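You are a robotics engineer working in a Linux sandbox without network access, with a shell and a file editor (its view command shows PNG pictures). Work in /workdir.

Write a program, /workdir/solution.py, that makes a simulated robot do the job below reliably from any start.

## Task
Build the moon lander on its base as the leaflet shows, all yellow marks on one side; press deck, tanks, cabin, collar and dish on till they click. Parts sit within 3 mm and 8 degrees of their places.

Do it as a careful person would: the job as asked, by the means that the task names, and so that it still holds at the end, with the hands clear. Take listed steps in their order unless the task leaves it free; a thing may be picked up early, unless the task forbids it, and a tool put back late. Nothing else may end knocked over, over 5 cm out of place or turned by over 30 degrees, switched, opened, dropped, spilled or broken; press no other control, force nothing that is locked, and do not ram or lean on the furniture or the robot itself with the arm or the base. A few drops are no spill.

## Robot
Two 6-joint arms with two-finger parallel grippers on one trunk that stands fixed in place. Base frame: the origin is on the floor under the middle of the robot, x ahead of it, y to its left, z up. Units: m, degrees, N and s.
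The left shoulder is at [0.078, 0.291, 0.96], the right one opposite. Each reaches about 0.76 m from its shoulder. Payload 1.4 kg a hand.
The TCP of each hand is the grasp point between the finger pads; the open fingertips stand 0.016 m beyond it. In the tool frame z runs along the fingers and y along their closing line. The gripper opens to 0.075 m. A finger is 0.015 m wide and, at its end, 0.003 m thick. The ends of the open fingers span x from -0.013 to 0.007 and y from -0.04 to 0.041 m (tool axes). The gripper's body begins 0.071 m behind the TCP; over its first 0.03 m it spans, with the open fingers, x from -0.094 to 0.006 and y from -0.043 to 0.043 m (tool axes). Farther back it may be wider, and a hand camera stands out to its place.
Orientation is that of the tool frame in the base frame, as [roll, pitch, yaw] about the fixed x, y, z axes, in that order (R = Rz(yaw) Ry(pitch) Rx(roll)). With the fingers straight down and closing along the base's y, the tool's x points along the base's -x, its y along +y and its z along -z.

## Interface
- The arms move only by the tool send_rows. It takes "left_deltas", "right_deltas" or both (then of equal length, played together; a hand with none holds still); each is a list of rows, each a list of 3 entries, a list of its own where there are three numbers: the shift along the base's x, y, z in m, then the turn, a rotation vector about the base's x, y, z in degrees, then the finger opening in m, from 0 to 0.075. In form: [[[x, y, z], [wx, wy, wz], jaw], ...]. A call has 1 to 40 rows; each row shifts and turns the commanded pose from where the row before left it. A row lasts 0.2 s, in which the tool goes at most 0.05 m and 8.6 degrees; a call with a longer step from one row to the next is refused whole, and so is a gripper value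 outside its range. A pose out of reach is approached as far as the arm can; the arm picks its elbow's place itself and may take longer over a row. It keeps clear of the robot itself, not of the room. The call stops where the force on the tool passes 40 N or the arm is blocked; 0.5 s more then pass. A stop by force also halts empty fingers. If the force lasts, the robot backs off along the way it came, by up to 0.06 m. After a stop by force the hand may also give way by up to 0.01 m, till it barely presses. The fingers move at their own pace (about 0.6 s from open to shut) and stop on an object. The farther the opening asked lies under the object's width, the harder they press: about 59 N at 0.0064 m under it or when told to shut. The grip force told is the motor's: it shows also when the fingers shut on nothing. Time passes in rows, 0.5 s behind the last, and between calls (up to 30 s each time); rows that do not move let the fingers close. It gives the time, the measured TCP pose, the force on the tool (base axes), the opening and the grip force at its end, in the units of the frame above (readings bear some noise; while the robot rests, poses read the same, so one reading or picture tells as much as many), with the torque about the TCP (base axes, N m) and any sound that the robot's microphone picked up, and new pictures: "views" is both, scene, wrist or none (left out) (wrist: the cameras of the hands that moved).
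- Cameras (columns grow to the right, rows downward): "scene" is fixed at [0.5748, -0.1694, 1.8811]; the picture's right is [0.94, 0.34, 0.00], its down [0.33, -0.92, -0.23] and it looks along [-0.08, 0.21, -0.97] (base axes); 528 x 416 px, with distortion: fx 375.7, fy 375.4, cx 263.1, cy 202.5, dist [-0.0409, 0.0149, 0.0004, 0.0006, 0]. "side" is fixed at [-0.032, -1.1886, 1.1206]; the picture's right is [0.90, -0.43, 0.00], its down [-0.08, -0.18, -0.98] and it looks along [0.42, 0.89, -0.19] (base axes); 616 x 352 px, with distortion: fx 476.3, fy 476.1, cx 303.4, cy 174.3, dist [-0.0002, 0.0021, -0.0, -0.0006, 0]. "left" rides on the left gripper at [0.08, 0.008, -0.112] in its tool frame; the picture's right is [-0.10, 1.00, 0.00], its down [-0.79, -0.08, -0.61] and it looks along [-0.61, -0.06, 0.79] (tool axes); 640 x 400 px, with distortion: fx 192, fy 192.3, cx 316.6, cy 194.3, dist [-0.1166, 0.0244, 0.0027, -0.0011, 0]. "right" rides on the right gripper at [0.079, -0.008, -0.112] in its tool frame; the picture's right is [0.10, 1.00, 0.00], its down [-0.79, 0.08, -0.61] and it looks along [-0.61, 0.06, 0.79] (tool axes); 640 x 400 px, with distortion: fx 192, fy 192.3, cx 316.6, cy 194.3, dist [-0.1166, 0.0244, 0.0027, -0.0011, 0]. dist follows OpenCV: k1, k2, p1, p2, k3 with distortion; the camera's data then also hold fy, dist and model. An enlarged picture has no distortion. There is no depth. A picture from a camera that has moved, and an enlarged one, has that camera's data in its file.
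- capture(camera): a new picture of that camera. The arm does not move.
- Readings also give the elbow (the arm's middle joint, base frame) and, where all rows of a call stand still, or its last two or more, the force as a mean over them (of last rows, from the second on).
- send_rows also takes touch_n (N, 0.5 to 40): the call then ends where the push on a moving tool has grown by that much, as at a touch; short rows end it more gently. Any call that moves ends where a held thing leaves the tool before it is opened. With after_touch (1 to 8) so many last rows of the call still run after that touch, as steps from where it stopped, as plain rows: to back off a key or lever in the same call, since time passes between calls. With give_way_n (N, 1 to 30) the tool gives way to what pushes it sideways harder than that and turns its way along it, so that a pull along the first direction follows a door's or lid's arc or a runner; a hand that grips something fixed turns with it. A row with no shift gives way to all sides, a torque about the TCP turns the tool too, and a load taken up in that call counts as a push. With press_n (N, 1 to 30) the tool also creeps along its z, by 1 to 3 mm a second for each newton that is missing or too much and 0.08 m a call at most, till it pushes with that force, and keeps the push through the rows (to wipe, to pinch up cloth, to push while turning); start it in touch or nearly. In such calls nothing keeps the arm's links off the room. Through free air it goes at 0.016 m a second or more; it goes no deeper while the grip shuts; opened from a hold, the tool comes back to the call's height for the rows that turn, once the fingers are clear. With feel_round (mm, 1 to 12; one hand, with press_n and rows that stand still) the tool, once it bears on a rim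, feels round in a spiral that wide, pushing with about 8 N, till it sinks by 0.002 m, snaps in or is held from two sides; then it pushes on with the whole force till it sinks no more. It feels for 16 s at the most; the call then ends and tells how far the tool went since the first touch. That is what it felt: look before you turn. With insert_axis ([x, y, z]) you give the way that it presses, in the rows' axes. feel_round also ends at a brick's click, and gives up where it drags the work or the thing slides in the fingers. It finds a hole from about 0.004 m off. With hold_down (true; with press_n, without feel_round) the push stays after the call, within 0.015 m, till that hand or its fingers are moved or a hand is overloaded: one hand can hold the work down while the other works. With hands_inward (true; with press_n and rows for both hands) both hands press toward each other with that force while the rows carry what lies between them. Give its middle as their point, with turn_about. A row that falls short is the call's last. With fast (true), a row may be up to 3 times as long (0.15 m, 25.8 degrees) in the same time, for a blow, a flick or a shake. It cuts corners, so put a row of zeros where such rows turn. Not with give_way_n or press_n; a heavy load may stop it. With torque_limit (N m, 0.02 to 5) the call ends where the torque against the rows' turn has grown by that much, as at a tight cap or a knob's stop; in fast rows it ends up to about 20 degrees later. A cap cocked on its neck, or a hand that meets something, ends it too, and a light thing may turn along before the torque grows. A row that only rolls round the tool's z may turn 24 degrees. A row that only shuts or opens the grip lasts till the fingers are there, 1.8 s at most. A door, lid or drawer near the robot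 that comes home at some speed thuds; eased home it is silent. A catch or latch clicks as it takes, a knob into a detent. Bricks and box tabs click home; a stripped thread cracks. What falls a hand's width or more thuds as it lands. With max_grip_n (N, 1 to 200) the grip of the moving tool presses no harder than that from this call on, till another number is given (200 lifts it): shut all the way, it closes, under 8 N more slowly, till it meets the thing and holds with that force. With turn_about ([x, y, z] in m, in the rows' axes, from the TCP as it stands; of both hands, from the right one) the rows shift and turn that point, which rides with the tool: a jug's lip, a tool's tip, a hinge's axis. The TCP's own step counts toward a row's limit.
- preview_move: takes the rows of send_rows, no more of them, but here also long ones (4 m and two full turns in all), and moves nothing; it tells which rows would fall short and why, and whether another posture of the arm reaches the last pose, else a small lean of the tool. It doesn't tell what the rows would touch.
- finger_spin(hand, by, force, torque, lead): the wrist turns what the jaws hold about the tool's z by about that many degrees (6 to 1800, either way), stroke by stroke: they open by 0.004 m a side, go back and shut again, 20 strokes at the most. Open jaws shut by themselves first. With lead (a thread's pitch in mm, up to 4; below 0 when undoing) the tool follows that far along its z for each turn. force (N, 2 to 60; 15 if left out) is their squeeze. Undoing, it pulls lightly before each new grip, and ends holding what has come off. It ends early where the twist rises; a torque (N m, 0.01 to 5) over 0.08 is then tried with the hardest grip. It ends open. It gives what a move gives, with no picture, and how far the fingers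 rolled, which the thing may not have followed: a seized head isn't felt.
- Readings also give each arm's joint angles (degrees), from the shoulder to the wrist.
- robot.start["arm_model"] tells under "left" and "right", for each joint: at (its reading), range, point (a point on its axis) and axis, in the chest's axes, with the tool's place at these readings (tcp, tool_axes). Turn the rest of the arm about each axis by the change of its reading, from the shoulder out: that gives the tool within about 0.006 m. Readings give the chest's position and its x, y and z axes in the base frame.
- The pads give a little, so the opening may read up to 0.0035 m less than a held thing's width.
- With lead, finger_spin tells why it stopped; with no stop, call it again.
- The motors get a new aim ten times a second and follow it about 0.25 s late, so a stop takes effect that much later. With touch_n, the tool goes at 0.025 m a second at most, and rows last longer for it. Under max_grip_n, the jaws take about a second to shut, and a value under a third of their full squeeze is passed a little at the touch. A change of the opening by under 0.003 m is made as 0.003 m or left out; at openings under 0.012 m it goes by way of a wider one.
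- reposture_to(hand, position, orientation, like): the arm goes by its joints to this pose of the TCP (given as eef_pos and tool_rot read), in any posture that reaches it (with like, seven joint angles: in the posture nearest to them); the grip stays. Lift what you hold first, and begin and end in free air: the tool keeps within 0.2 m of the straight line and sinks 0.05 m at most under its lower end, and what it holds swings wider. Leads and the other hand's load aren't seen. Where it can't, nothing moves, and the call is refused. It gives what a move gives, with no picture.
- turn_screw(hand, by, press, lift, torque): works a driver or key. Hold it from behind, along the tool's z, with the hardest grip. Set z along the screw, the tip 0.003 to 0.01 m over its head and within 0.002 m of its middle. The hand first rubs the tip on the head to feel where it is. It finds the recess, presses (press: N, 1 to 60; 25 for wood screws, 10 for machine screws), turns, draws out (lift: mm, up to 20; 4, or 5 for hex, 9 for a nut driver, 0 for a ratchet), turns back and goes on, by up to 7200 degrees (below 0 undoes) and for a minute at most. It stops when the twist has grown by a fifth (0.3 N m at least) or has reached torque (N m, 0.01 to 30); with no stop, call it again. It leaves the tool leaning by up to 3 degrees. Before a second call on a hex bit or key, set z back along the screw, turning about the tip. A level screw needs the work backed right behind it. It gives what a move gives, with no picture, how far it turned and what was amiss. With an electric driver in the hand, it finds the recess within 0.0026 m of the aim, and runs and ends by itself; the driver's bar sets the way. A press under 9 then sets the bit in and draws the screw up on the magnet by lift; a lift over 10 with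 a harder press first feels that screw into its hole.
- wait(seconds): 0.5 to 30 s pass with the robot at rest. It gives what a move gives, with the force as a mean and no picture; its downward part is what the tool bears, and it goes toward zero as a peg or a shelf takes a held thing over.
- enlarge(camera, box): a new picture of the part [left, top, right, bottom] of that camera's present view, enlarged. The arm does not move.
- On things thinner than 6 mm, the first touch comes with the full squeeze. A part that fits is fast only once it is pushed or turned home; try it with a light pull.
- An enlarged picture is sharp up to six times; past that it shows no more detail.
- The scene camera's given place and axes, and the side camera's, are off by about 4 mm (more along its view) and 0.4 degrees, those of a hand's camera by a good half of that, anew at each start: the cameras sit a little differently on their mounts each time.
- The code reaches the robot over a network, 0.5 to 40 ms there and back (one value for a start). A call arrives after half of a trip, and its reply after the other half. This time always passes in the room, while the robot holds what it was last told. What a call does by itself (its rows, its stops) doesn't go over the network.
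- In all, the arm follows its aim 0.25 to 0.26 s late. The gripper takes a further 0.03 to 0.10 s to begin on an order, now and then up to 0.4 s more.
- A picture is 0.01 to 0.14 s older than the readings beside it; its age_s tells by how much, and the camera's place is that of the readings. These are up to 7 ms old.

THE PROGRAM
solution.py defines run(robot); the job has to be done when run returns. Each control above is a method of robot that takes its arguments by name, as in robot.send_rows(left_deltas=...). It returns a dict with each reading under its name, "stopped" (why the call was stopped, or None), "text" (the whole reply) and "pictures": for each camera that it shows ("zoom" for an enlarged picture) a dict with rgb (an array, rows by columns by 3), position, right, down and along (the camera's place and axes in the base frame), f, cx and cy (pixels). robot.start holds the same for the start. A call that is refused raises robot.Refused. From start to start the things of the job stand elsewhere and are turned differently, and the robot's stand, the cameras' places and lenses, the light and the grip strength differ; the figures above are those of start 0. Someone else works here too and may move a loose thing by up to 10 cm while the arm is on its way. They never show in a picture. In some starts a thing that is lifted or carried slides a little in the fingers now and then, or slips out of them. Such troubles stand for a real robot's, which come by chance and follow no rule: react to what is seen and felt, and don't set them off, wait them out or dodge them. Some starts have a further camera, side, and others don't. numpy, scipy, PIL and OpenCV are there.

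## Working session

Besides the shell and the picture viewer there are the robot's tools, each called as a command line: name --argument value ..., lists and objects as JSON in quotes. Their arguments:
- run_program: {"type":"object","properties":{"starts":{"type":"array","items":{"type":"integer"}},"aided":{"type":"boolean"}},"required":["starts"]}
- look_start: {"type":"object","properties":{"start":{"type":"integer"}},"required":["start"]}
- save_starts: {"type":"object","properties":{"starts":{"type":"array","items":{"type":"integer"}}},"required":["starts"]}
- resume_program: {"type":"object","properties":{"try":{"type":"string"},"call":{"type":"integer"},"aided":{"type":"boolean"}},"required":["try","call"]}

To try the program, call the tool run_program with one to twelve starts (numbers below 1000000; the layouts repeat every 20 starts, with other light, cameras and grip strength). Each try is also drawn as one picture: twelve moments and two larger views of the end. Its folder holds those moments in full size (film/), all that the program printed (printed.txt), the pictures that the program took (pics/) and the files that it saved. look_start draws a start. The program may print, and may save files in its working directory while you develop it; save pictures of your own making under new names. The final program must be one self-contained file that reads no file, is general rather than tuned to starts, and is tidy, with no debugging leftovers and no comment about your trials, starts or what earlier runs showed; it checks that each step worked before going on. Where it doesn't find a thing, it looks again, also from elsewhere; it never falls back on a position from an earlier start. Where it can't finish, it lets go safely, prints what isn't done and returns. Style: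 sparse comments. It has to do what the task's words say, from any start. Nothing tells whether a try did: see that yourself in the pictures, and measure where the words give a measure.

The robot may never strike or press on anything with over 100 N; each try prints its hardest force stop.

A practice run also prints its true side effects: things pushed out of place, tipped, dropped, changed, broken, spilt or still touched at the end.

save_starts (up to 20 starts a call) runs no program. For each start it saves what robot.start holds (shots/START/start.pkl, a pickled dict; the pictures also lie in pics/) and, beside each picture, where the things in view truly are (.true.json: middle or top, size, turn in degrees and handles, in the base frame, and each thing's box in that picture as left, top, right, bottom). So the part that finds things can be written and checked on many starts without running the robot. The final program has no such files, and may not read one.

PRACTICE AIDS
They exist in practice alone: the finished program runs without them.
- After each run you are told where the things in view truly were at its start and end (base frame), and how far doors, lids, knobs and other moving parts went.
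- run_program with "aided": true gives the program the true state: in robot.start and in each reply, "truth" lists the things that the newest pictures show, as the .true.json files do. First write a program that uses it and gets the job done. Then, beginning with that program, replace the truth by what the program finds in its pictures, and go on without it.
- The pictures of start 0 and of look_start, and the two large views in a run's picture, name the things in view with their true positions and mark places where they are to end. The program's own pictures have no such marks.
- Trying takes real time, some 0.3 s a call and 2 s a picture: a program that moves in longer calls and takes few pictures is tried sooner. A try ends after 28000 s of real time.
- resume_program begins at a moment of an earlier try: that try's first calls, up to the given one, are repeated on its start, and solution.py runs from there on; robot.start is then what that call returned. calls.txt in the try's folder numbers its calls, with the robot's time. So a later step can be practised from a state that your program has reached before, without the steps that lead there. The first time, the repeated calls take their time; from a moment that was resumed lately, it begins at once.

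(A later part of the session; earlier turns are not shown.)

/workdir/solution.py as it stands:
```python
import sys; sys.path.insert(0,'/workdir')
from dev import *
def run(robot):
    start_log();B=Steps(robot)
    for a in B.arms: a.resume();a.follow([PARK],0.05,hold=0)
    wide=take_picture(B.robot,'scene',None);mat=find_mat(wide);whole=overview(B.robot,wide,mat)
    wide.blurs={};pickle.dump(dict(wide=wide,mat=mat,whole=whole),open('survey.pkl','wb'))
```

```bash
cd /workdir; cat src/g_plan.py src/h_find.py dev.py
```

```text
# ---------------------------------------------------------------- planning

HOVER = 0.035
SLACKS = ((0.007, 0.0), (0.004, 0.8), (0.0025, 2.5))
LETTING_GO = ((0.0035, 0.0), (0.0017, 1.5))
SETTING_DOWN, HANDING_OVER = 4.0, 5.0


def awkward(q):
    """The cost of postures that come near the ends of the joints."""
    room = np.minimum(q - LOW, HIGH - q)
    cost = 2 * (np.maximum(1 - room / [10, 15, 20, 18, 55, 18], 0) ** 2).sum(-1)
    return np.where((room > 0).all(-1), cost, np.inf)


def access(arm, T, width, things, slacks, rise=HOVER, force=0.0):
    """The cost of bringing the tool down to each pose, and the opening with which to do it."""
    shape = T.shape[:-2]
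    T, width = T.reshape(-1, 4, 4), np.broadcast_to(width, shape).ravel()
    q = arm.joints_for(T)
    reach = np.maximum(awkward(q), awkward(arm.joints_for(shifted(T, rise * EZ))))
    live = np.flatnonzero(np.isfinite(reach))
    if force and len(live):
        pressing = q[live] + windup(arm.side, q[live], T[live, :3, 3], -force * EZ)
        reach[live] = np.maximum(reach[live], awkward(pressing) / 2)
    cost, opening = np.full(len(T), np.inf), width.copy()
    for slack, extra in slacks:
        live = np.flatnonzero(reach + extra + 1.0 < cost)
        ways = np.linspace(0, rise, 3)[:, None, None] * np.tile(EZ, (len(live), 1))
        wide = np.minimum(width[live] + 2 * slack, WIDEST)
        new = reach[live] + extra + crowding(T[live], wide, things, ways)
        better = new < cost[live]
        cost[live[better]], opening[live[better]] = new[better], wide[better]
    return cost.reshape(shape), opening.reshape(shape)


def backed(T, by=HOVER):
    return shifted(T, -by * T[..., :3, 2])


@functools.cache
def meeting_poses():
    """Poses in the air between the arms at which a part may change hands."""
    R = Rotation.random(2400, random_state=0).as_matrix()
    return frame(R, np.array([[0.36, 0, 0.98], [0.42, 0, 0.98], [0.42, 0, 1.04]])[np.arange(len(R)) % 3])


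def meeting_costs(side, grip):
    """For each meeting pose, the cost for an arm of holding the part there and of backing away."""
    T = meeting_poses() @ grip.T
    balls = hand_at(T, WIDEST, SIDES == 0) - RADII[SIDES == 0, None]
    free = (balls[..., 2].min(1) > 0.9) & (balls[..., 0].min(1) > 0.18)
    cost = np.maximum(awkward(posture(side, T)), awkward(posture(side, backed(T))))
    return np.where(free, cost + (side * T[:, 1, 2] - 1) ** 2 / 2, np.inf).astype(np.float32)


def sharing_costs(kind, held, offered):
    """The cost of taking a part with each offered grip while the other hand holds it."""
    T, width = np.array([g.T for g in offered]), np.array([g.width for g in offered])
    ways = -np.linspace(0, HOVER, 3)[:, None, None] * T[:, :3, 2]
    other = [Thing(shape, U) for shape, U in hand_shapes(held.T, held.width + 0.008)]
    return (crowding(T, width + 0.012, other, ways, 0.003, 0.012) / 2
            + crowding(T, width + 0.012, [Thing(kind.shape, np.eye(4))], ways))


@functools.cache
def meetings(kind):
    """The grips with which a hand can take the part in the air, and what is known of them beforehand."""
    spins = kind.spins[::max(kind.ways // 4, 1)]
    offered = [Grip(S @ g.T, g.width, g.cost, g.firm) for S in spins for g in kind.grips]
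    costs = {side: np.array([meeting_costs(side, g) for g in offered]) for side in (-1, 1)}
    pairs = {side: np.array([(costs[side][k] + costs[-side]).min(1) for k in range(len(kind.grips))]) for side in costs}
    sharing = np.array([sharing_costs(kind, g, offered) for g in kind.grips])
    return offered, costs, {side: pairs[side] + sharing for side in pairs}


@dataclass
class Move:
    """One step for a part: the grip is in the axes of the part at its pose T."""
    verb: str
    cost: float
    arm: Arm = None
    T: np.ndarray = None
    grip: Grip = None
    opening: float = WIDEST
    seat: int = None


class Plan:
    """The cheapest way to a seat from every grip, setting the part down or handing it over where needed."""

    def __init__(self, world, arms, part, failed):
        self.world, self.arms, self.part, self.kind, self.failed = world, arms, part, part.kind, failed
        self.things = world.things(part)
        self.grips = np.array([g.T for g in self.kind.grips])
        self.widths, self.costs, firm = np.array([(g.width, g.cost, g.firm) for g in self.kind.grips]).T
        self.numbers, seats = zip(*world.seats(self.kind).items())
        self.seats = np.array(seats)[:, None] @ self.kind.spins
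        self.value = {}
        for arm in arms:
            self.value[arm] = np.full(len(firm), np.inf)
            self.value[arm][firm > 0] = self.fitting(arm, self.grips[firm > 0], self.widths[firm > 0])[0].min((0, 1))
        self.places, self.regrips, self.handing = [], None, False

    def blamed(self, verb, arm, T):
        """An extra cost for poses of the tool like those at which this step failed before."""
        cost = np.zeros(T.shape[:-2])
        for was, who, U in self.failed:
            if (was, who) == (verb, arm):
                cost += 2 * np.exp(-norm(T[..., :3, 3] - U[:3, 3]) / 0.03 - norm(norm(T[..., :3, :3] - U[:3, :3])) / 0.6)
        return cost

    def fitting(self, arm, grips, widths):
        T = self.seats[:, :, None] @ grips
        cost, opening = access(arm, T, widths, self.things, LETTING_GO, self.kind.peg + 0.025, 28 * self.kind.clicks)
        return cost + self.blamed("fit", arm, T), opening

    def reaching(self, arm, places, grips, widths):
        """Costs and openings by place, spin and grip for a part that lies in each place."""
        held = self.kind.spins[:, None] @ grips
        cost = np.full((len(places),) + held.shape[:2], np.inf)
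        opening = cost.copy()
        for rest in np.unique(places[:, 2].round(4), axis=0):
            same = np.flatnonzero((places[:, 2].round(4) == rest).all(1))
            T, width = (places[same[0]] @ held).reshape(-1, 4, 4), np.tile(widths, len(held))
            ways = np.linspace(0, HOVER, 3)[:, None, None] * np.tile(EZ, (len(T), 1))
            own = crowding(T, np.minimum(width + 0.008, WIDEST), [Thing(self.kind.shape, places[same[0]])], ways, easy=0.003)
            low = (hand_at(T, width)[..., 2] - RADII).min(1) - self.world.table.corners[:, 2].max()
            k = np.flatnonzero(np.isfinite(own) & (low > 0) & (T[:, 2, 2] < -0.3))
            found, wide = access(arm, places[same, None] @ held.reshape(-1, 4, 4)[k], width[k], self.things, SLACKS)
            index = (same[:, None],) + np.unravel_index(k, held.shape[:2])
            cost[index], opening[index] = found + own[k] + 2 * T[k, 2, 1] ** 2, wide
        return cost, opening

    def widen(self):
        """Adds the next sort of detour; tells whether there was one left."""
        if self.regrips is None:
            for point, rest in itertools.product(self.world.clearings(self.part), self.kind.rests):
                for yaw in [0] if self.kind.round and rest[2, 2] > 0.99 else range(0, 360, 15):
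                    R = turn(EZ, yaw) @ rest
                    foot = np.r_[(R @ self.kind.shape.centre)[:2], (self.kind.shape.corners @ R[2]).min()]
                    self.places.append(frame(R, point - foot))
            self.places = np.array(self.places).reshape(-1, 4, 4)
            self.regrips = {arm: self.reaching(arm, self.places, self.grips, self.widths)[0].min(1) for arm in self.arms}
        elif not self.handing:
            self.handing = True
        else:
            return False
        for _ in range(4):
            self.onward = np.min([(self.regrips[arm] + self.costs + self.value[arm]).min(1) for arm in self.arms], 0)
            for arm, other in (self.arms, self.arms[::-1]):
                down = (self.regrips[arm] + self.onward[:, None]).min(0, initial=np.inf) + SETTING_DOWN
                self.value[arm] = np.minimum(self.value[arm], down)
                if self.handing:
                    over = meetings(self.kind)[2][arm.side] + self.taken(other)
                    self.value[arm] = np.minimum(self.value[arm], over.min(1) + HANDING_OVER)
        return True

    def taken(self, arm):
        return np.resize(self.value[arm] + self.costs, len(meetings(self.kind)[0]))

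    def picks(self):
        T = self.part.T
        for arm in self.arms:
            cost, opening = (v[0] for v in self.reaching(arm, T[None], self.grips, self.widths))
            cost += self.costs + self.value[arm] + self.blamed("pick", arm, T @ self.kind.spins[:, None] @ self.grips)
            spin, k = np.unravel_index(cost.argmin(), cost.shape)
            yield Move("pick", cost.min(), arm, T @ self.kind.spins[spin], self.kind.grips[k], opening[spin, k])

    def onwards(self, arm):
        grip = arm.grip
        if grip.firm:
            cost, opening = (v[..., 0] for v in self.fitting(arm, grip.T[None], [grip.width]))
            k = np.unravel_index(cost.argmin(), cost.shape)
            yield Move("fit", cost[k], arm, self.seats[k], grip, opening[k], self.numbers[k[0]])
        if len(self.places):
            cost, opening = (v[..., 0] for v in self.reaching(arm, self.places, grip.T[None], [grip.width]))
            cost += self.onward[:, None] + SETTING_DOWN
            k = np.unravel_index(cost.argmin(), cost.shape)
            yield Move("set down", cost[k], arm, self.places[k[0]] @ self.kind.spins[k[1]], grip, opening[k])
        if self.handing:
            other = self.arms[self.arms[0] is arm]
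            offered, costs, _ = meetings(self.kind)
            cost = costs[other.side] + meeting_costs(arm.side, grip)
            cost = cost + (sharing_costs(self.kind, grip, offered) + self.taken(other) + HANDING_OVER)[:, None]
            k, at = np.unravel_index(cost.argmin(), cost.shape)
            yield Move("hand over", cost[k, at], other, meeting_poses()[at], offered[k], offered[k].width + 0.012)

    def next_move(self, holder=None):
        while True:
            moves = self.onwards(holder) if holder else self.picks()
            best = min(moves, key=lambda move: move.cost, default=Move("", np.inf))
            enough = 3 + SETTING_DOWN * (1 + (self.regrips is not None)) + 3 * (holder is None)
            if best.cost < enough or not self.widen():
                return best if np.isfinite(best.cost) else None


# ---------------------------------------------------------------- finding things from above

GRAIN = 0.6 * MM
SURVEYED = np.array([[-0.23, -0.58], [0.31, 0.58]])


def largest(mask):
    count, labels, stats, _ = cv2.connectedComponentsWithStats(mask.astype(np.uint8))
    return labels == (1 + stats[1:, 4].argmax() if count > 1 else -1)


def find_mat(view):
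    """The pose of the mat, from its colour; its length tells how far away it lies."""
    r, g, b = view.blurred(1.0).transpose(2, 0, 1)
    teal = ((g - r > 0.2) & (b - r > 0.15) & (b - g < 0.22)).astype(np.uint8)
    rows, columns = np.nonzero(largest(cv2.morphologyEx(teal, cv2.MORPH_OPEN, np.ones((3, 3)))))
    if len(rows) < 2000:
        raise Hitch("the mat is not in view")
    eye = view.T[:3, 3]
    points = view.on_plane(np.c_[columns, rows], eye[2] - 1) - eye
    middle, sides, yaw = cv2.minAreaRect((points[:, :2] / MM).astype(np.float32))
    yaw = (yaw + 90 * (sides[0] > sides[1]) + 90) % 180 - 90
    T = frame(turn(EZ, yaw), eye + np.r_[middle, -1000] * 2 * MAT.high[1] / max(sides))
    return fit([Sight(view, MAT)], T, spread([8, 8, 15], 1.5)[:, [0, 1, 2, 5]]).T


def overview(robot, wide, mat):
    """A sharp picture of the mat and its surroundings as from straight above, pieced together from close views."""
    (x0, y0), (x1, y1) = SURVEYED
    size = np.array([y1 - y0, x1 - x0]) // GRAIN
    x, y, height = apply(inv(mat), wide.T[:3, 3])
    picture = dict(rgb=np.zeros((int(size[1]), int(size[0]), 3), np.uint8), position=wide.T[:3, 3], f=height / GRAIN,
                   right=-mat[:3, 1], down=-mat[:3, 0], along=-mat[:3, 2], cx=(y1 - y) / GRAIN, cy=(x1 - x) / GRAIN)
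    whole, done = View(picture), np.zeros(picture["rgb"].shape[:2], np.uint8)
    grid = np.stack(np.meshgrid(np.linspace(x0 + 0.01, x1 - 0.01, 30), np.linspace(y0 + 0.01, y1 - 0.01, 60), [0]), -1)
    wanted = wide.pixels(apply(mat, grid.reshape(-1, 3)))
    wanted, tile = wanted[wide.inside(wanted, 1)], np.round(wide.size / 4.6)
    while len(wanted):
        row = wanted[wanted[:, 1] < wanted[:, 1].min() + tile[1] - 10]
        corner = np.floor([row[:, 0].min() - 5, row[:, 1].min() - 5]).clip(0, wide.size - tile)
        last = np.where(corner + tile < wide.size, corner + tile - 4, wide.size)
        wanted = wanted[(wanted >= last).any(1) | (wanted < corner).any(1)]
        close = View(robot("enlarge", camera="scene", box=[int(v) for v in np.r_[corner, corner + tile]])["pictures"]["zoom"])
        warp = whole.matrix @ whole.T[:3, :3].T @ close.given[:3, :3] @ np.linalg.inv(close.matrix)
        inner = cv2.distanceTransform(np.pad(np.ones(close.size[::-1] - 2, np.uint8), 1), cv2.DIST_C, 3).clip(0, 255)
        inner, rgb = (cv2.warpPerspective(image, warp, whole.size.tolist()) for image in (inner.astype(np.uint8), close.rgb))
        whole.rgb[inner > done], done = rgb[inner > done], np.maximum(inner, done)
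    return whole
import glob,pickle,sys,time,os,json
for _k in('OMP_NUM_THREADS','OPENBLAS_NUM_THREADS'): os.environ[_k]='1'
from PIL import Image
for _f in sorted(glob.glob('/workdir/src/*.py')): exec(compile(open(_f).read(),_f,'exec'))
np.set_printoptions(precision=4,suppress=True,linewidth=200)
def load(name):
    d=pickle.load(open(name+'.pkl','rb'));d['rgb']=np.array(Image.open(name+'.png').convert('RGB'));return d
def overlay(view,items,others=(),scale=1,gain=1.4,col=(255,0,255),spacing=3):
    im=cv2.resize(np.clip(view.rgb*float(gain),0,255).astype(np.uint8),None,fx=scale,fy=scale,interpolation=cv2.INTER_CUBIC)
    for it in items:
        sh,T=it[:2]
        k,uv,n=visible_edges(view,sh,T,[o for o in others if o[1] is not T],spacing/scale)
        for u in np.round((uv+.5)*scale-.5).astype(int): im[u[1],u[0]]=it[2] if len(it)>2 else col
    return im
def montage(ims,out,cols=2):
    h=max(i.shape[0] for i in ims);w=max(i.shape[1] for i in ims);rows=-(-len(ims)//cols)
    M=np.zeros((h*rows,w*cols,3),np.uint8)
    for j,im in enumerate(ims): M[j//cols*h:j//cols*h+im.shape[0],j%cols*w:j%cols*w+im.shape[1]]=im
    Image.fromarray(M).save(out)

TRUE={'engine bell':'bell','landing leg':'leg','solar wing':'wing','moon rover':'rover','descent deck':'deck','orange lander tank':'orange tank','white lander tank':'white tank','crew cabin':'cabin','docking collar':'collar','dish antenna':'dish'}
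def true_part(t):
    k=KINDS[TRUE[t['name']]]
    R=turn(EZ,t['yaw']+(90 if k.name in('deck','cabin') else 0))@turn(EX,t['tilt'])
    return Thing(k.shape,frame(R,np.array(t['centre'])-R@k.shape.centre),k)
def mat_at(s):
    c={12:(.466,-.10),14:(.465,.08),17:(.413,-.03)}.get(s%20) or pickle.load(open('/workdir/mats.pkl','rb'))[s%20][:2,3]
    return frame(p=[*c,.749])
def true_world(s):
    from tr import truth
    M=mat_at(s);w=World(Thing(MAT,M),Thing(BASE,M@frame(p=[.03,0,0])),Thing(RACK,M@frame(p=[.115,-.27,0])))
    w.parts=[true_part(t) for t in truth(s%20)]
    w.clutter=[box_thing((0,-.3,0),(.01,.25,.25),M@frame(turn(EY,35),[.19,0,-.009]))]
    return w

cv2.setNumThreads(1)
class LOG: f=None;t=0;n=0;t0=time.time()
def log(*a):
    if LOG.f: print(f'{LOG.t:6.1f}',*a,file=LOG.f,flush=True)
def start_log(): LOG.f=open('out.txt','w');os.makedirs('dbg',exist_ok=True)
def log_reply(arm,r):
    LOG.t=r.get('time_s',LOG.t);ex=[l for l in r['text'].split('\n') if not l.startswith(('left_','right_','chest','time_s','left joints allow','right joints allow','truth'))]
    if arm in('capture','enlarge'): ex=[l for l in ex if 'heard' in l]
    if ex or r.get('stopped'): log('  REPLY',arm,r.get('stopped'),ex)
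def keep(obj,name):
    for v in (obj if isinstance(obj,(list,tuple)) else obj.values() if isinstance(obj,dict) else [obj]):
        if isinstance(v,View): v.blurs={}
    pickle.dump(obj,open(name,'wb'))

NAMES={MAT:'mat',BASE:'base',RACK:'rack',PALM:'palm',CAMERA:'camera',FINGERS[1]:'f1',FINGERS[-1]:'f-1',**{k.shape:n for n,k in KINDS.items()}}
SHAPES={n:s for s,n in NAMES.items()}
def log_fit(sights,prior,root,best):
    if not LOG.f or not getattr(LOG,'fits',1): return
    LOG.n+=1;d=between(prior,best.T);nm=lambda L:[(NAMES[s],T,g) for s,T,g in L if s in NAMES]
    log(f'  fit#{LOG.n}','+'.join(NAMES[s.shape] for s in sights),'cam' if sights[0].T is not None else 'obj',f'score {best.score:.2f} n {best.count} strain {best.strain:.1f}',np.round(d[:3]/MM,1),np.round(np.degrees(d[3:]),1))
    views=list({id(s.view):s.view for s in sights}.values())
    if views[0].size[0]>700: return
    S=[(views.index(s.view),NAMES[s.shape],nm(s.others),s.T,s.spacing) for s in sights]
    V=[dict(png=cv2.imencode('.webp',v.rgb,[cv2.IMWRITE_WEBP_QUALITY,97])[1],f=v.f,c=v.c,dist=v.dist,T=v.T,size=v.size,given=v.given,riders=nm(v.riders)) for v in views]
    pickle.dump((V,S,prior,root,best.T),open(f'dbg/{LOG.n}.pkl','wb'))
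def load_fit(run,n):
    V,S,prior,root,X=pickle.load(open(glob.glob(f'/workdir/runs/{run}*/dbg/{n}.pkl')[0],'rb'));views=[];un=lambda L:[(SHAPES[s],T,g) for s,T,g in L]
    for d in V:
        v=View.__new__(View);v.__dict__.update(d);v.rgb=cv2.imdecode(d['png'],1);v.blurs={};v.riders=un(d['riders']);views.append(v)
    return [Sight(views[i],SHAPES[n],un(o),T,sp) for i,n,o,T,sp in S],prior,root,X
def draw_fit(sights,X,gain=1.5,im=None,col=(255,0,255)):
    v=sights[0].view
    if im is None: im=np.clip(v.rgb*float(gain),0,255).astype(np.uint8)
    for s in sights:
        if s.view is v:
            for u in np.round(s.edges(X)[1]).astype(int): im[u[1]:u[1]+2,u[0]:u[0]+2]=col
    return im

def log_follow(arm,before,way,aim,motor,n,hold):
    if LOG.f:
        with open('moves.txt','a') as f: print(LOG.t,arm.side,n,hold,*np.r_[before,way,aim,motor,arm.q].round(3),file=f)
        log('  follow',arm.name,'step',np.round(motor-before,2),'miss',np.round(arm.q-motor,2))
```

```bash
cd /workdir; cat src/i_work.py; cat runs/012_start8/solution.py
```

```text
# ---------------------------------------------------------------- moving and looking

def raised(T, by):
    return shifted(T, by * EZ)


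class Handling:
    """Moves the arms among the things, and measures with their cameras."""

    def __init__(self, robot):
        self.robot, self.world = Controls(robot), None
        self.arms = [Arm(self.robot, name) for name in HANDS]

    def other(self, arm):
        return self.arms[self.arms[0] is arm]

    def carried(self):
        for arm in self.arms:
            if arm.part:
                arm.part.T = arm.load

    def route(self, arm, q, jaw):
        """Postures that lead to q, with the least detour that keeps clear of everything."""
        self.carried()
        things = self.world.things(arm.part) + [Thing(*item) for item in self.other(arm).shapes()]
        balls, radii = hand_at(np.eye(4), jaw)[::2], RADII[::2]
        balls, radii = np.vstack([balls, BALLS[SIDES == 0]]), np.r_[radii, RADII[SIDES == 0]]
        if arm.part:
            points = apply(inv(arm.grip.T), arm.part.shape.points[arm.part.shape.lot < 80 / len(arm.part.shape.lot)])
            balls, radii = np.vstack([balls, points]), np.r_[radii, np.zeros(len(points))]
        detours = [np.array([-out, -up, 0, 0, 0, 0.0]) for out in (0, 20) for up in (0, 4, 8, 14, 22, 32)]
        best = -np.inf, None
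        for first, last in sorted(itertools.product(detours, detours), key=lambda pair: abs(np.array(pair)).sum()):
            corners = [arm.links, arm.links + first, q + last, q]
            path = np.vstack([corners[:1]] + [np.linspace(a, b, int((abs(b - a) / [4.5, 2.8, 4, 7, 7, 8]).max()) + 2)[1:]
                                              for a, b in zip(corners, corners[1:]) if (a != b).any()])
            at = apply(arm.pose_at(path), balls)
            gap = gaps(at, radii, things, 0.03).min(1)
            need = [0.7 * gap[k] + 0.25 * norm(at - at[k]).min(1) for k in (0, -1)]
            spare = (gap - np.minimum(np.min(need, 0), 0.028)).min()
            if spare > best[0]:
                best = spare, path[1:]
            if spare > -0.001:
                break
        log("  route", arm.name, "spare", round(best[0] / MM, 1), "rows", len(best[1]), first[:2], last[:2])  #DEV
        if best[0] < -0.022:
            raise Hitch(f"the {arm.name} arm finds no free way")
        return best[1]

    def park(self, arm):
        if abs(arm.q - PARK).max() > 5:
            arm.trim = np.eye(4)
            arm.follow(self.route(arm, PARK, arm.width), hold=0)

    def travel(self, arm, T, jaw=None, alone=True):
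        if alone:
            self.park(self.other(arm))
        arm.trim = np.eye(4)
        q = arm.joints_for(T)
        if not np.isfinite(q).all():
            raise Hitch(f"the {arm.name} arm cannot reach")
        arm.follow(self.route(arm, q, arm.width if jaw is None else jaw), jaw)

    def blockers(self, arm, *but):
        """What may hide something from an arm's camera, apart from its own hand."""
        things = [self.world.base, self.world.rack] + self.world.parts
        return ([(t.shape, t.T, 0.0 if t.seat is not None or not t.kind else 0.001) for t in things
                 if t and t not in but and t is not arm.part]
                + [(shape, T, 0.001) for shape, T in self.other(arm).shapes()])

    def locate(self, arm, marks, root=None, least=0.25):
        """Finds where the arm's camera is; marks pairs its views with things whose places are known."""
        self.carried()
        prior, own, sights = arm.pose @ arm.mount, arm.camera_spread(), []
        for view, things in marks:
            view = copy.copy(view)
            if arm.part:
                view.riders = view.riders + [(arm.part.shape, inv(prior) @ arm.load, 0.001)]
            sights += [Sight(view, t.shape, self.blockers(arm, t), t.T) for t in things]
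        for scale in (1, 2.5):
            found = fit(sights, prior, scale * (own if root is None else root))
            if found.score > least:
                arm.learn(found.T, 4 * found.cov if root is None else spread(50, 20) ** 2)
                for view, _ in marks:
                    view.T = found.T
                return found.T
        raise Hitch(f"the {arm.name} camera does not show what it should")

    def orient(self, arm):
        return self.locate(arm, [(arm.picture(), self.world.fixtures + self.world.fitted(["deck"]))])

    def calibrate(self, arm):
        """Finds how the camera sits on the hand, by the fingers, and the play of the joints that bear no weight."""
        tips = np.array([[0, y * arm.width / 2, z] for y in (-1, 1) for z in (0.016, -0.02)])
        view = arm.picture(apply(arm.pose, tips), 0.012)
        view.riders = []
        sights = [Sight(view, shape, [], T) for shape, T in hand_shapes(np.eye(4), arm.width)[:2]]
        found = fit(sights, arm.mount, spread(2.5, 0)[:, :3])
        if found.score > 0.35:
            arm.mount = found.T
        self.orient(arm)
        sway, changes = np.array([1.6, 0, 0, 0, 2.5, 0]), []
        for way in (1, -1, 1):
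            arm.follow([arm.links + way * sway])
            expected, change = arm.pose @ arm.mount, arm.camera_change()[:, [0, 4]]
            twist = between(expected, self.orient(arm))
            changes.append(-way * np.linalg.lstsq(np.linalg.solve(SLOP, change), np.linalg.solve(SLOP, twist))[0] / 2)
        arm.slack[[0, 4]] = np.mean(changes[1:], 0).clip(0, 0.5)
        arm.play = arm.slack.copy()
        arm.errors[:6] += arm.slack
        log("  PLAY", arm.name, np.round(changes[1:], 3).ravel())  #DEV

    def inspect(self, arm, part, shift=3.0, degrees=4.0):
        """Measures a part that lies free."""
        view = arm.picture(part.corners, 0.004 * shift)
        level = angle(part.T[:3, 2], EZ) < 3
        root = hinged(part.T, frame(p=part.centre), [shift, shift, 1 if level else 2],
                      [1 if level else degrees] * 2 + [degrees])
        found = fit([Sight(view, part.shape, self.blockers(arm, part))], part.T, root)
        if found.score < 0.3:
            raise Hitch(f"the {part.kind.name} is not where it was")
        part.T = found.T

    def measure_load(self, arm, view=None, scale=1.0):
        """Measures how the part sits in the fingers."""
        self.carried()
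        part = arm.part
        view = view or arm.picture(part.corners, 0.008)
        for wider in (scale, 3):
            root = hinged(part.T, arm.pose @ frame(p=PAD), np.multiply([1.5, 0.8, 1.5], wider), np.multiply([2.5, 4, 2.5], wider))
            found = fit([Sight(view, part.shape, self.blockers(arm))], part.T, root)
            if found.score > 0.3:
                part.T, arm.grip = found.T, Grip(inv(found.T) @ arm.pose, arm.grip.width, 0.0, arm.grip.firm)
                return
        raise Hitch(f"the {part.kind.name} is not seen in the hand")

    def close(self, arm, part, grip):
        arm.set_jaw(0)
        log("  closed on", round(arm.width / MM, 1), "of", round(grip.width / MM, 1))  #DEV
        if not max(grip.width - 0.0045, 0.0007) < arm.width < grip.width + 0.003:
            raise Hitch(f"the fingers missed the {part.kind.name}")
        held = inv(arm.pose) @ part.T
        planned = inv(grip.T)
        held = frame(swing(held[:3, :3] @ planned[1, :3], EY)) @ held
        held = shifted(held, -apply(held @ grip.T, PAD)[1] * EY)
        arm.part, arm.grip = part, Grip(inv(held), grip.width, 0.0, grip.firm)

    def let_go(self, arm, opening):
        self.carried()
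        arm.send([arm.rest()] * 2)
        arm.set_jaw(opening)
        arm.part = arm.grip = None

    def lift(self, arm, by=HOVER):
        arm.follow(arm.straight(raised(arm.pose, by)), hold=1)


# ---------------------------------------------------------------- the steps of a plan

class Steps(Handling):

    def pick(self, part, move):
        arm, grip = move.arm, move.grip
        part.T = move.T
        self.travel(arm, raised(part.T @ grip.T, HOVER), move.opening)
        self.orient(arm)
        self.inspect(arm, part)
        goal = part.T @ grip.T
        if norm(between(arm.pose, goal)[:2]) > 0.003:
            arm.follow(arm.straight(raised(goal, HOVER - 0.005)), hold=1)
        arm.follow(arm.straight(raised(goal, 0.004), 0.007))
        self.inspect(arm, part, 1.5, 2.0)
        arm.settle(part.T @ grip.T, 0.002)
        self.close(arm, part, grip)
        self.lift(arm)
        self.measure_load(arm)

    def set_down(self, part, move):
        arm = move.arm
        self.travel(arm, raised(move.T @ arm.grip.T, HOVER))
        self.orient(arm)
        self.measure_load(arm)
        goal = move.T @ arm.grip.T
        arm.follow(arm.straight(raised(goal, 0.004), 0.007))
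        self.sink(arm, apply(arm.load, part.shape.corners)[:, 2].min() - self.world.mat.T[2, 3] + 0.002)
        self.let_go(arm, move.opening)
        part.T = shifted(move.T, between(move.T, part.T)[:3] * [1, 1, 0])
        self.lift(arm)

    def sink(self, arm, by):
        """Lowers the hand by the shoulder alone, so that the wrist stays as it is."""
        step = -by / leverage(arm.side, arm.links, arm.pose[:3, 3])[2, 1] * np.eye(6)[1]
        arm.follow(arm.links + step * np.linspace(0, 1, int(abs(by) / 0.003) + 2)[1:, None])

    def hand_over(self, part, move):
        taker, giver, grip = move.arm, self.other(move.arm), move.grip
        self.travel(giver, move.T @ giver.grip.T)
        self.measure_load(giver)
        self.travel(taker, backed(part.T @ grip.T), move.opening, alone=False)
        marks = [part] + [Thing(*item) for item in giver.shapes()[:2]]
        for back, shift in ((0.014, 5.0), (0.0, 1.5), (0.0, 1.0)):
            view = taker.picture(part.corners, 0.004 * shift + 0.004)
            self.locate(taker, [(view, marks[:1])], hinged(view.T, frame(p=part.centre), shift, 0.7 * shift))
            goal = backed(part.T @ grip.T, back)
            if norm(between(taker.pose, goal)[:3]) > 0.005:
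                taker.follow(taker.straight(goal, 0.006))
            taker.settle(goal, 0.0012)
        self.close(taker, part, grip)
        giver.part = None
        self.let_go(giver, giver.grip.width + 0.008)
        giver.follow(giver.straight(backed(giver.pose)), hold=0)
        self.park(giver)
        self.measure_load(taker)

    def study(self, arm, seat):
        """Measures seat and part in one picture; gives the part's pose in the axes of the seat."""
        self.carried()
        part, carrier = arm.part, self.world.carrier(arm.part.kind)
        socket = apply(part.T, part.shape.corners[norm(part.shape.corners[:, :2]) < 0.07])
        view = arm.picture(np.vstack([socket, seat[:3, 3]]), 0.016)
        below = [self.world.carrier(carrier.kind)] if carrier.kind and carrier.kind.round else []
        marks = [(view, [carrier] + below)]
        if not carrier.kind:
            marks.append((arm.picture(), self.world.fixtures))
        self.locate(arm, marks)
        self.measure_load(arm, view, 0.6)
        found = inv(seat) @ part.T
        log("  STUDY", np.round(found[:3, 3] / MM, 2), np.round(np.degrees(rotvec(found[:3, :3])), 1), "F", arm.force)  #DEV
        return found

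    def align(self, arm, seat):
        """Brings the socket to where lowering the shoulder takes it onto the peg."""
        kind = arm.part.kind
        top = apply(seat, kind.peg * EZ)
        for attempt in range(14):
            found = self.study(arm, seat)
            mouth = arm.load[:3, 3]
            J = leverage(arm.side, arm.links, mouth)[:3, :3]
            slant = J[:, 1] / J[2, 1]
            height = mouth[2] - top[2]
            miss = (mouth - top - (height + 0.0007) * slant)[:2]
            turned = np.degrees(norm(rotvec(found[:3, :3])[:2 if kind.round else 3]))
            log("  miss", np.round(miss / MM, 2), "height", round(height / MM, 1), "turned", round(turned, 1))  #DEV
            if norm(miss) < (0.8 + 0.06 * attempt) * MM and turned < 2 + 0.15 * attempt and height < 0.012:
                break
            goal = shifted(seat, top - seat[:3, 3] + 0.007 * slant) @ arm.grip.T
            if height > 0.016 or turned > 1.8 + 0.15 * attempt:
                arm.follow(arm.straight(raised(goal, 0.002), 0.006))
                continue
            flat = J[:2] - np.outer(slant[:2], J[2])
            step = np.zeros(6)
            step[[0, 2]] = np.linalg.solve(flat[:, [0, 2]], -miss)
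            step[:3] *= norm(flat.T) * abs(step[:3]) > 0.0004
            after = height + J[2] @ step[:3]
            if not 0.0025 < after < 0.011:
                step[1] = (0.007 - after) / J[2, 1]
            arm.follow([arm.links + step])
        return height

    def engage(self, arm, seat):
        """Lowers the socket onto its peg, and tries again where it comes down beside it."""
        kind = arm.part.kind
        for _ in range(5):
            by = self.align(arm, seat) + min(kind.peg, 0.008)
            for _ in range(3):
                self.sink(arm, by)
                found = self.study(arm, seat)
                aside, above = norm(found[:2, 3]), found[2, 3] - kind.peg
                log("  NOTE sunk aside", round(aside / MM, 1), "above", round(above / MM, 1))  #DEV
                if above < -0.0015 and aside < (0.006 if kind.name == "bell" else 0.002):
                    return found
                if aside > 0.0015 + max(above - 0.001, 0) * 0.5:
                    break
                by = 0.005
            self.sink(arm, min(above, 0) - 0.012)
        raise Hitch(f"the {kind.name} does not find its peg")

    def push(self, arm, seat, forces):
        """Aims the part at its seat, and then past it with each force in turn, till it clicks."""
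        mouth, clicks = apply(inv(arm.pose), arm.load[:3, 3]), self.robot.clicks
        q = arm.trimmed(shifted(arm.load, seat[:3, 3] - arm.load[:3, 3]) @ arm.grip.T, mouth, 180)
        lead = q + arm.drag.mean(0) + np.ptp(arm.drag, axis=0) / 2 * np.eye(6)[1]
        past = windup(arm.side, q, seat[:3, 3], -EZ)
        aims, reached = list(np.linspace(arm.aim, lead, 4)[1:]), 0
        for force in forces:
            aims += [lead + f * past for f in [*np.arange(reached, force, 2.5), force, force]]
            try:
                arm.send(aims)
            except Stop:
                return
            log("  pushed", force, "F", arm.force)  #DEV
            aims, reached = [], force
            if self.robot.clicks > clicks:
                break
        arm.send([lead + f * past for f in np.linspace(reached, 1, int(reached / 6) + 2)[1:]])

    def fit(self, part, move):
        arm, kind, seat = move.arm, part.kind, move.T
        self.travel(arm, raised(seat, kind.peg + 0.025) @ arm.grip.T)
        self.orient(arm)
        clicks = self.robot.clicks
        if self.engage(arm, seat)[2, 3] > 0.014:
            arm.follow(arm.straight(raised(seat, 0.004) @ arm.grip.T, 0.004))
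            self.study(arm, seat)
        for attempt in range(3):
            self.push(arm, seat, (13, 19, 25, 31) if kind.clicks else (4 + 4 * attempt,))
            height = self.study(arm, seat)[2, 3]
            if self.robot.clicks > clicks if kind.clicks else height < 0.0013:
                break
        else:
            raise Hitch(f"the {kind.name} does not go home")
        self.let_go(arm, move.opening)
        part.T, part.seat = seat, move.seat
        self.lift(arm)
        view = arm.picture(part.corners, 0.012)
        found = fit([Sight(view, part.shape, self.blockers(arm, part))], seat, spread(1.5, 2))
import sys; sys.path.insert(0,'/workdir')
from dev import *
import traceback
ONLY=None
def run(robot):
    start_log();B=Steps(robot)
    for a in B.arms: a.resume();a.follow([PARK],0.05,hold=0)
    wide=take_picture(robot,'scene',None);mat=find_mat(wide);whole=overview(robot,wide,mat)
    wide.blurs={};pickle.dump(dict(wide=wide,mat=mat,whole=whole,truth=robot.start.get('truth')),open('survey.pkl','wb'))
    w=B.world=World(Thing(MAT,mat),Thing(BASE,mat@frame(p=[.03,0,0])),Thing(RACK,mat@frame(p=[.115,-.27,0])))
    w.clutter=[box_thing((0,-.3,0),(.01,.25,.25),mat@frame(turn(EY,35),[.19,0,-.009]))]
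    whole.T=fit([Sight(whole,t.shape,[],t.T) for t in w.fixtures],whole.T,spread(6,.4)).T
    s=int(os.getcwd().split('start')[-1].split('_')[0]);shift=mat[:3,3]-mat_at(s)[:3,3]
    from tr import truth
    for t in truth(s%20):
        p=true_part(t);p.T=shifted(p.T,shift);f=fit([Sight(whole.around(p.corners,50),p.shape)],p.T,hinged(p.T,frame(p=p.centre),[6,6,.5],[.5,.5,3] if t['tilt']==0 else 8));p.T=f.T;w.parts.append(p)
    whole.blurs={}
    try:
      for a in B.arms:
        B.travel(a,frame(leaning(turn(EZ,a.side*15)@EY,-EZ,20),apply(mat,np.array([-.03,-.16*a.side,.13]))),0.05);B.calibrate(a);B.orient(a)
      for step in STEPS:
        for part in w.loose(step):
            if ONLY and part.kind.name not in ONLY or part.kind.name=='leg': continue
            holder=None;P=Plan(w,B.arms,part,[])
            while part.seat is None:
                m=P.next_move(holder)
                if m is None: log('NO PLAN',part.kind.name);break
                log('==',part.kind.name,m.verb,m.arm.name,round(m.cost,1),'q',np.round(m.arm.joints_for(m.T@m.grip.T)))
                getattr(B,m.verb.replace(' ','_'))(part,m)
                holder=m.arm if m.arm.part else None
    except Hitch: log(traceback.format_exc())
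    log('cpu',time.process_time(),'real',time.time()-LOG.t0)
```

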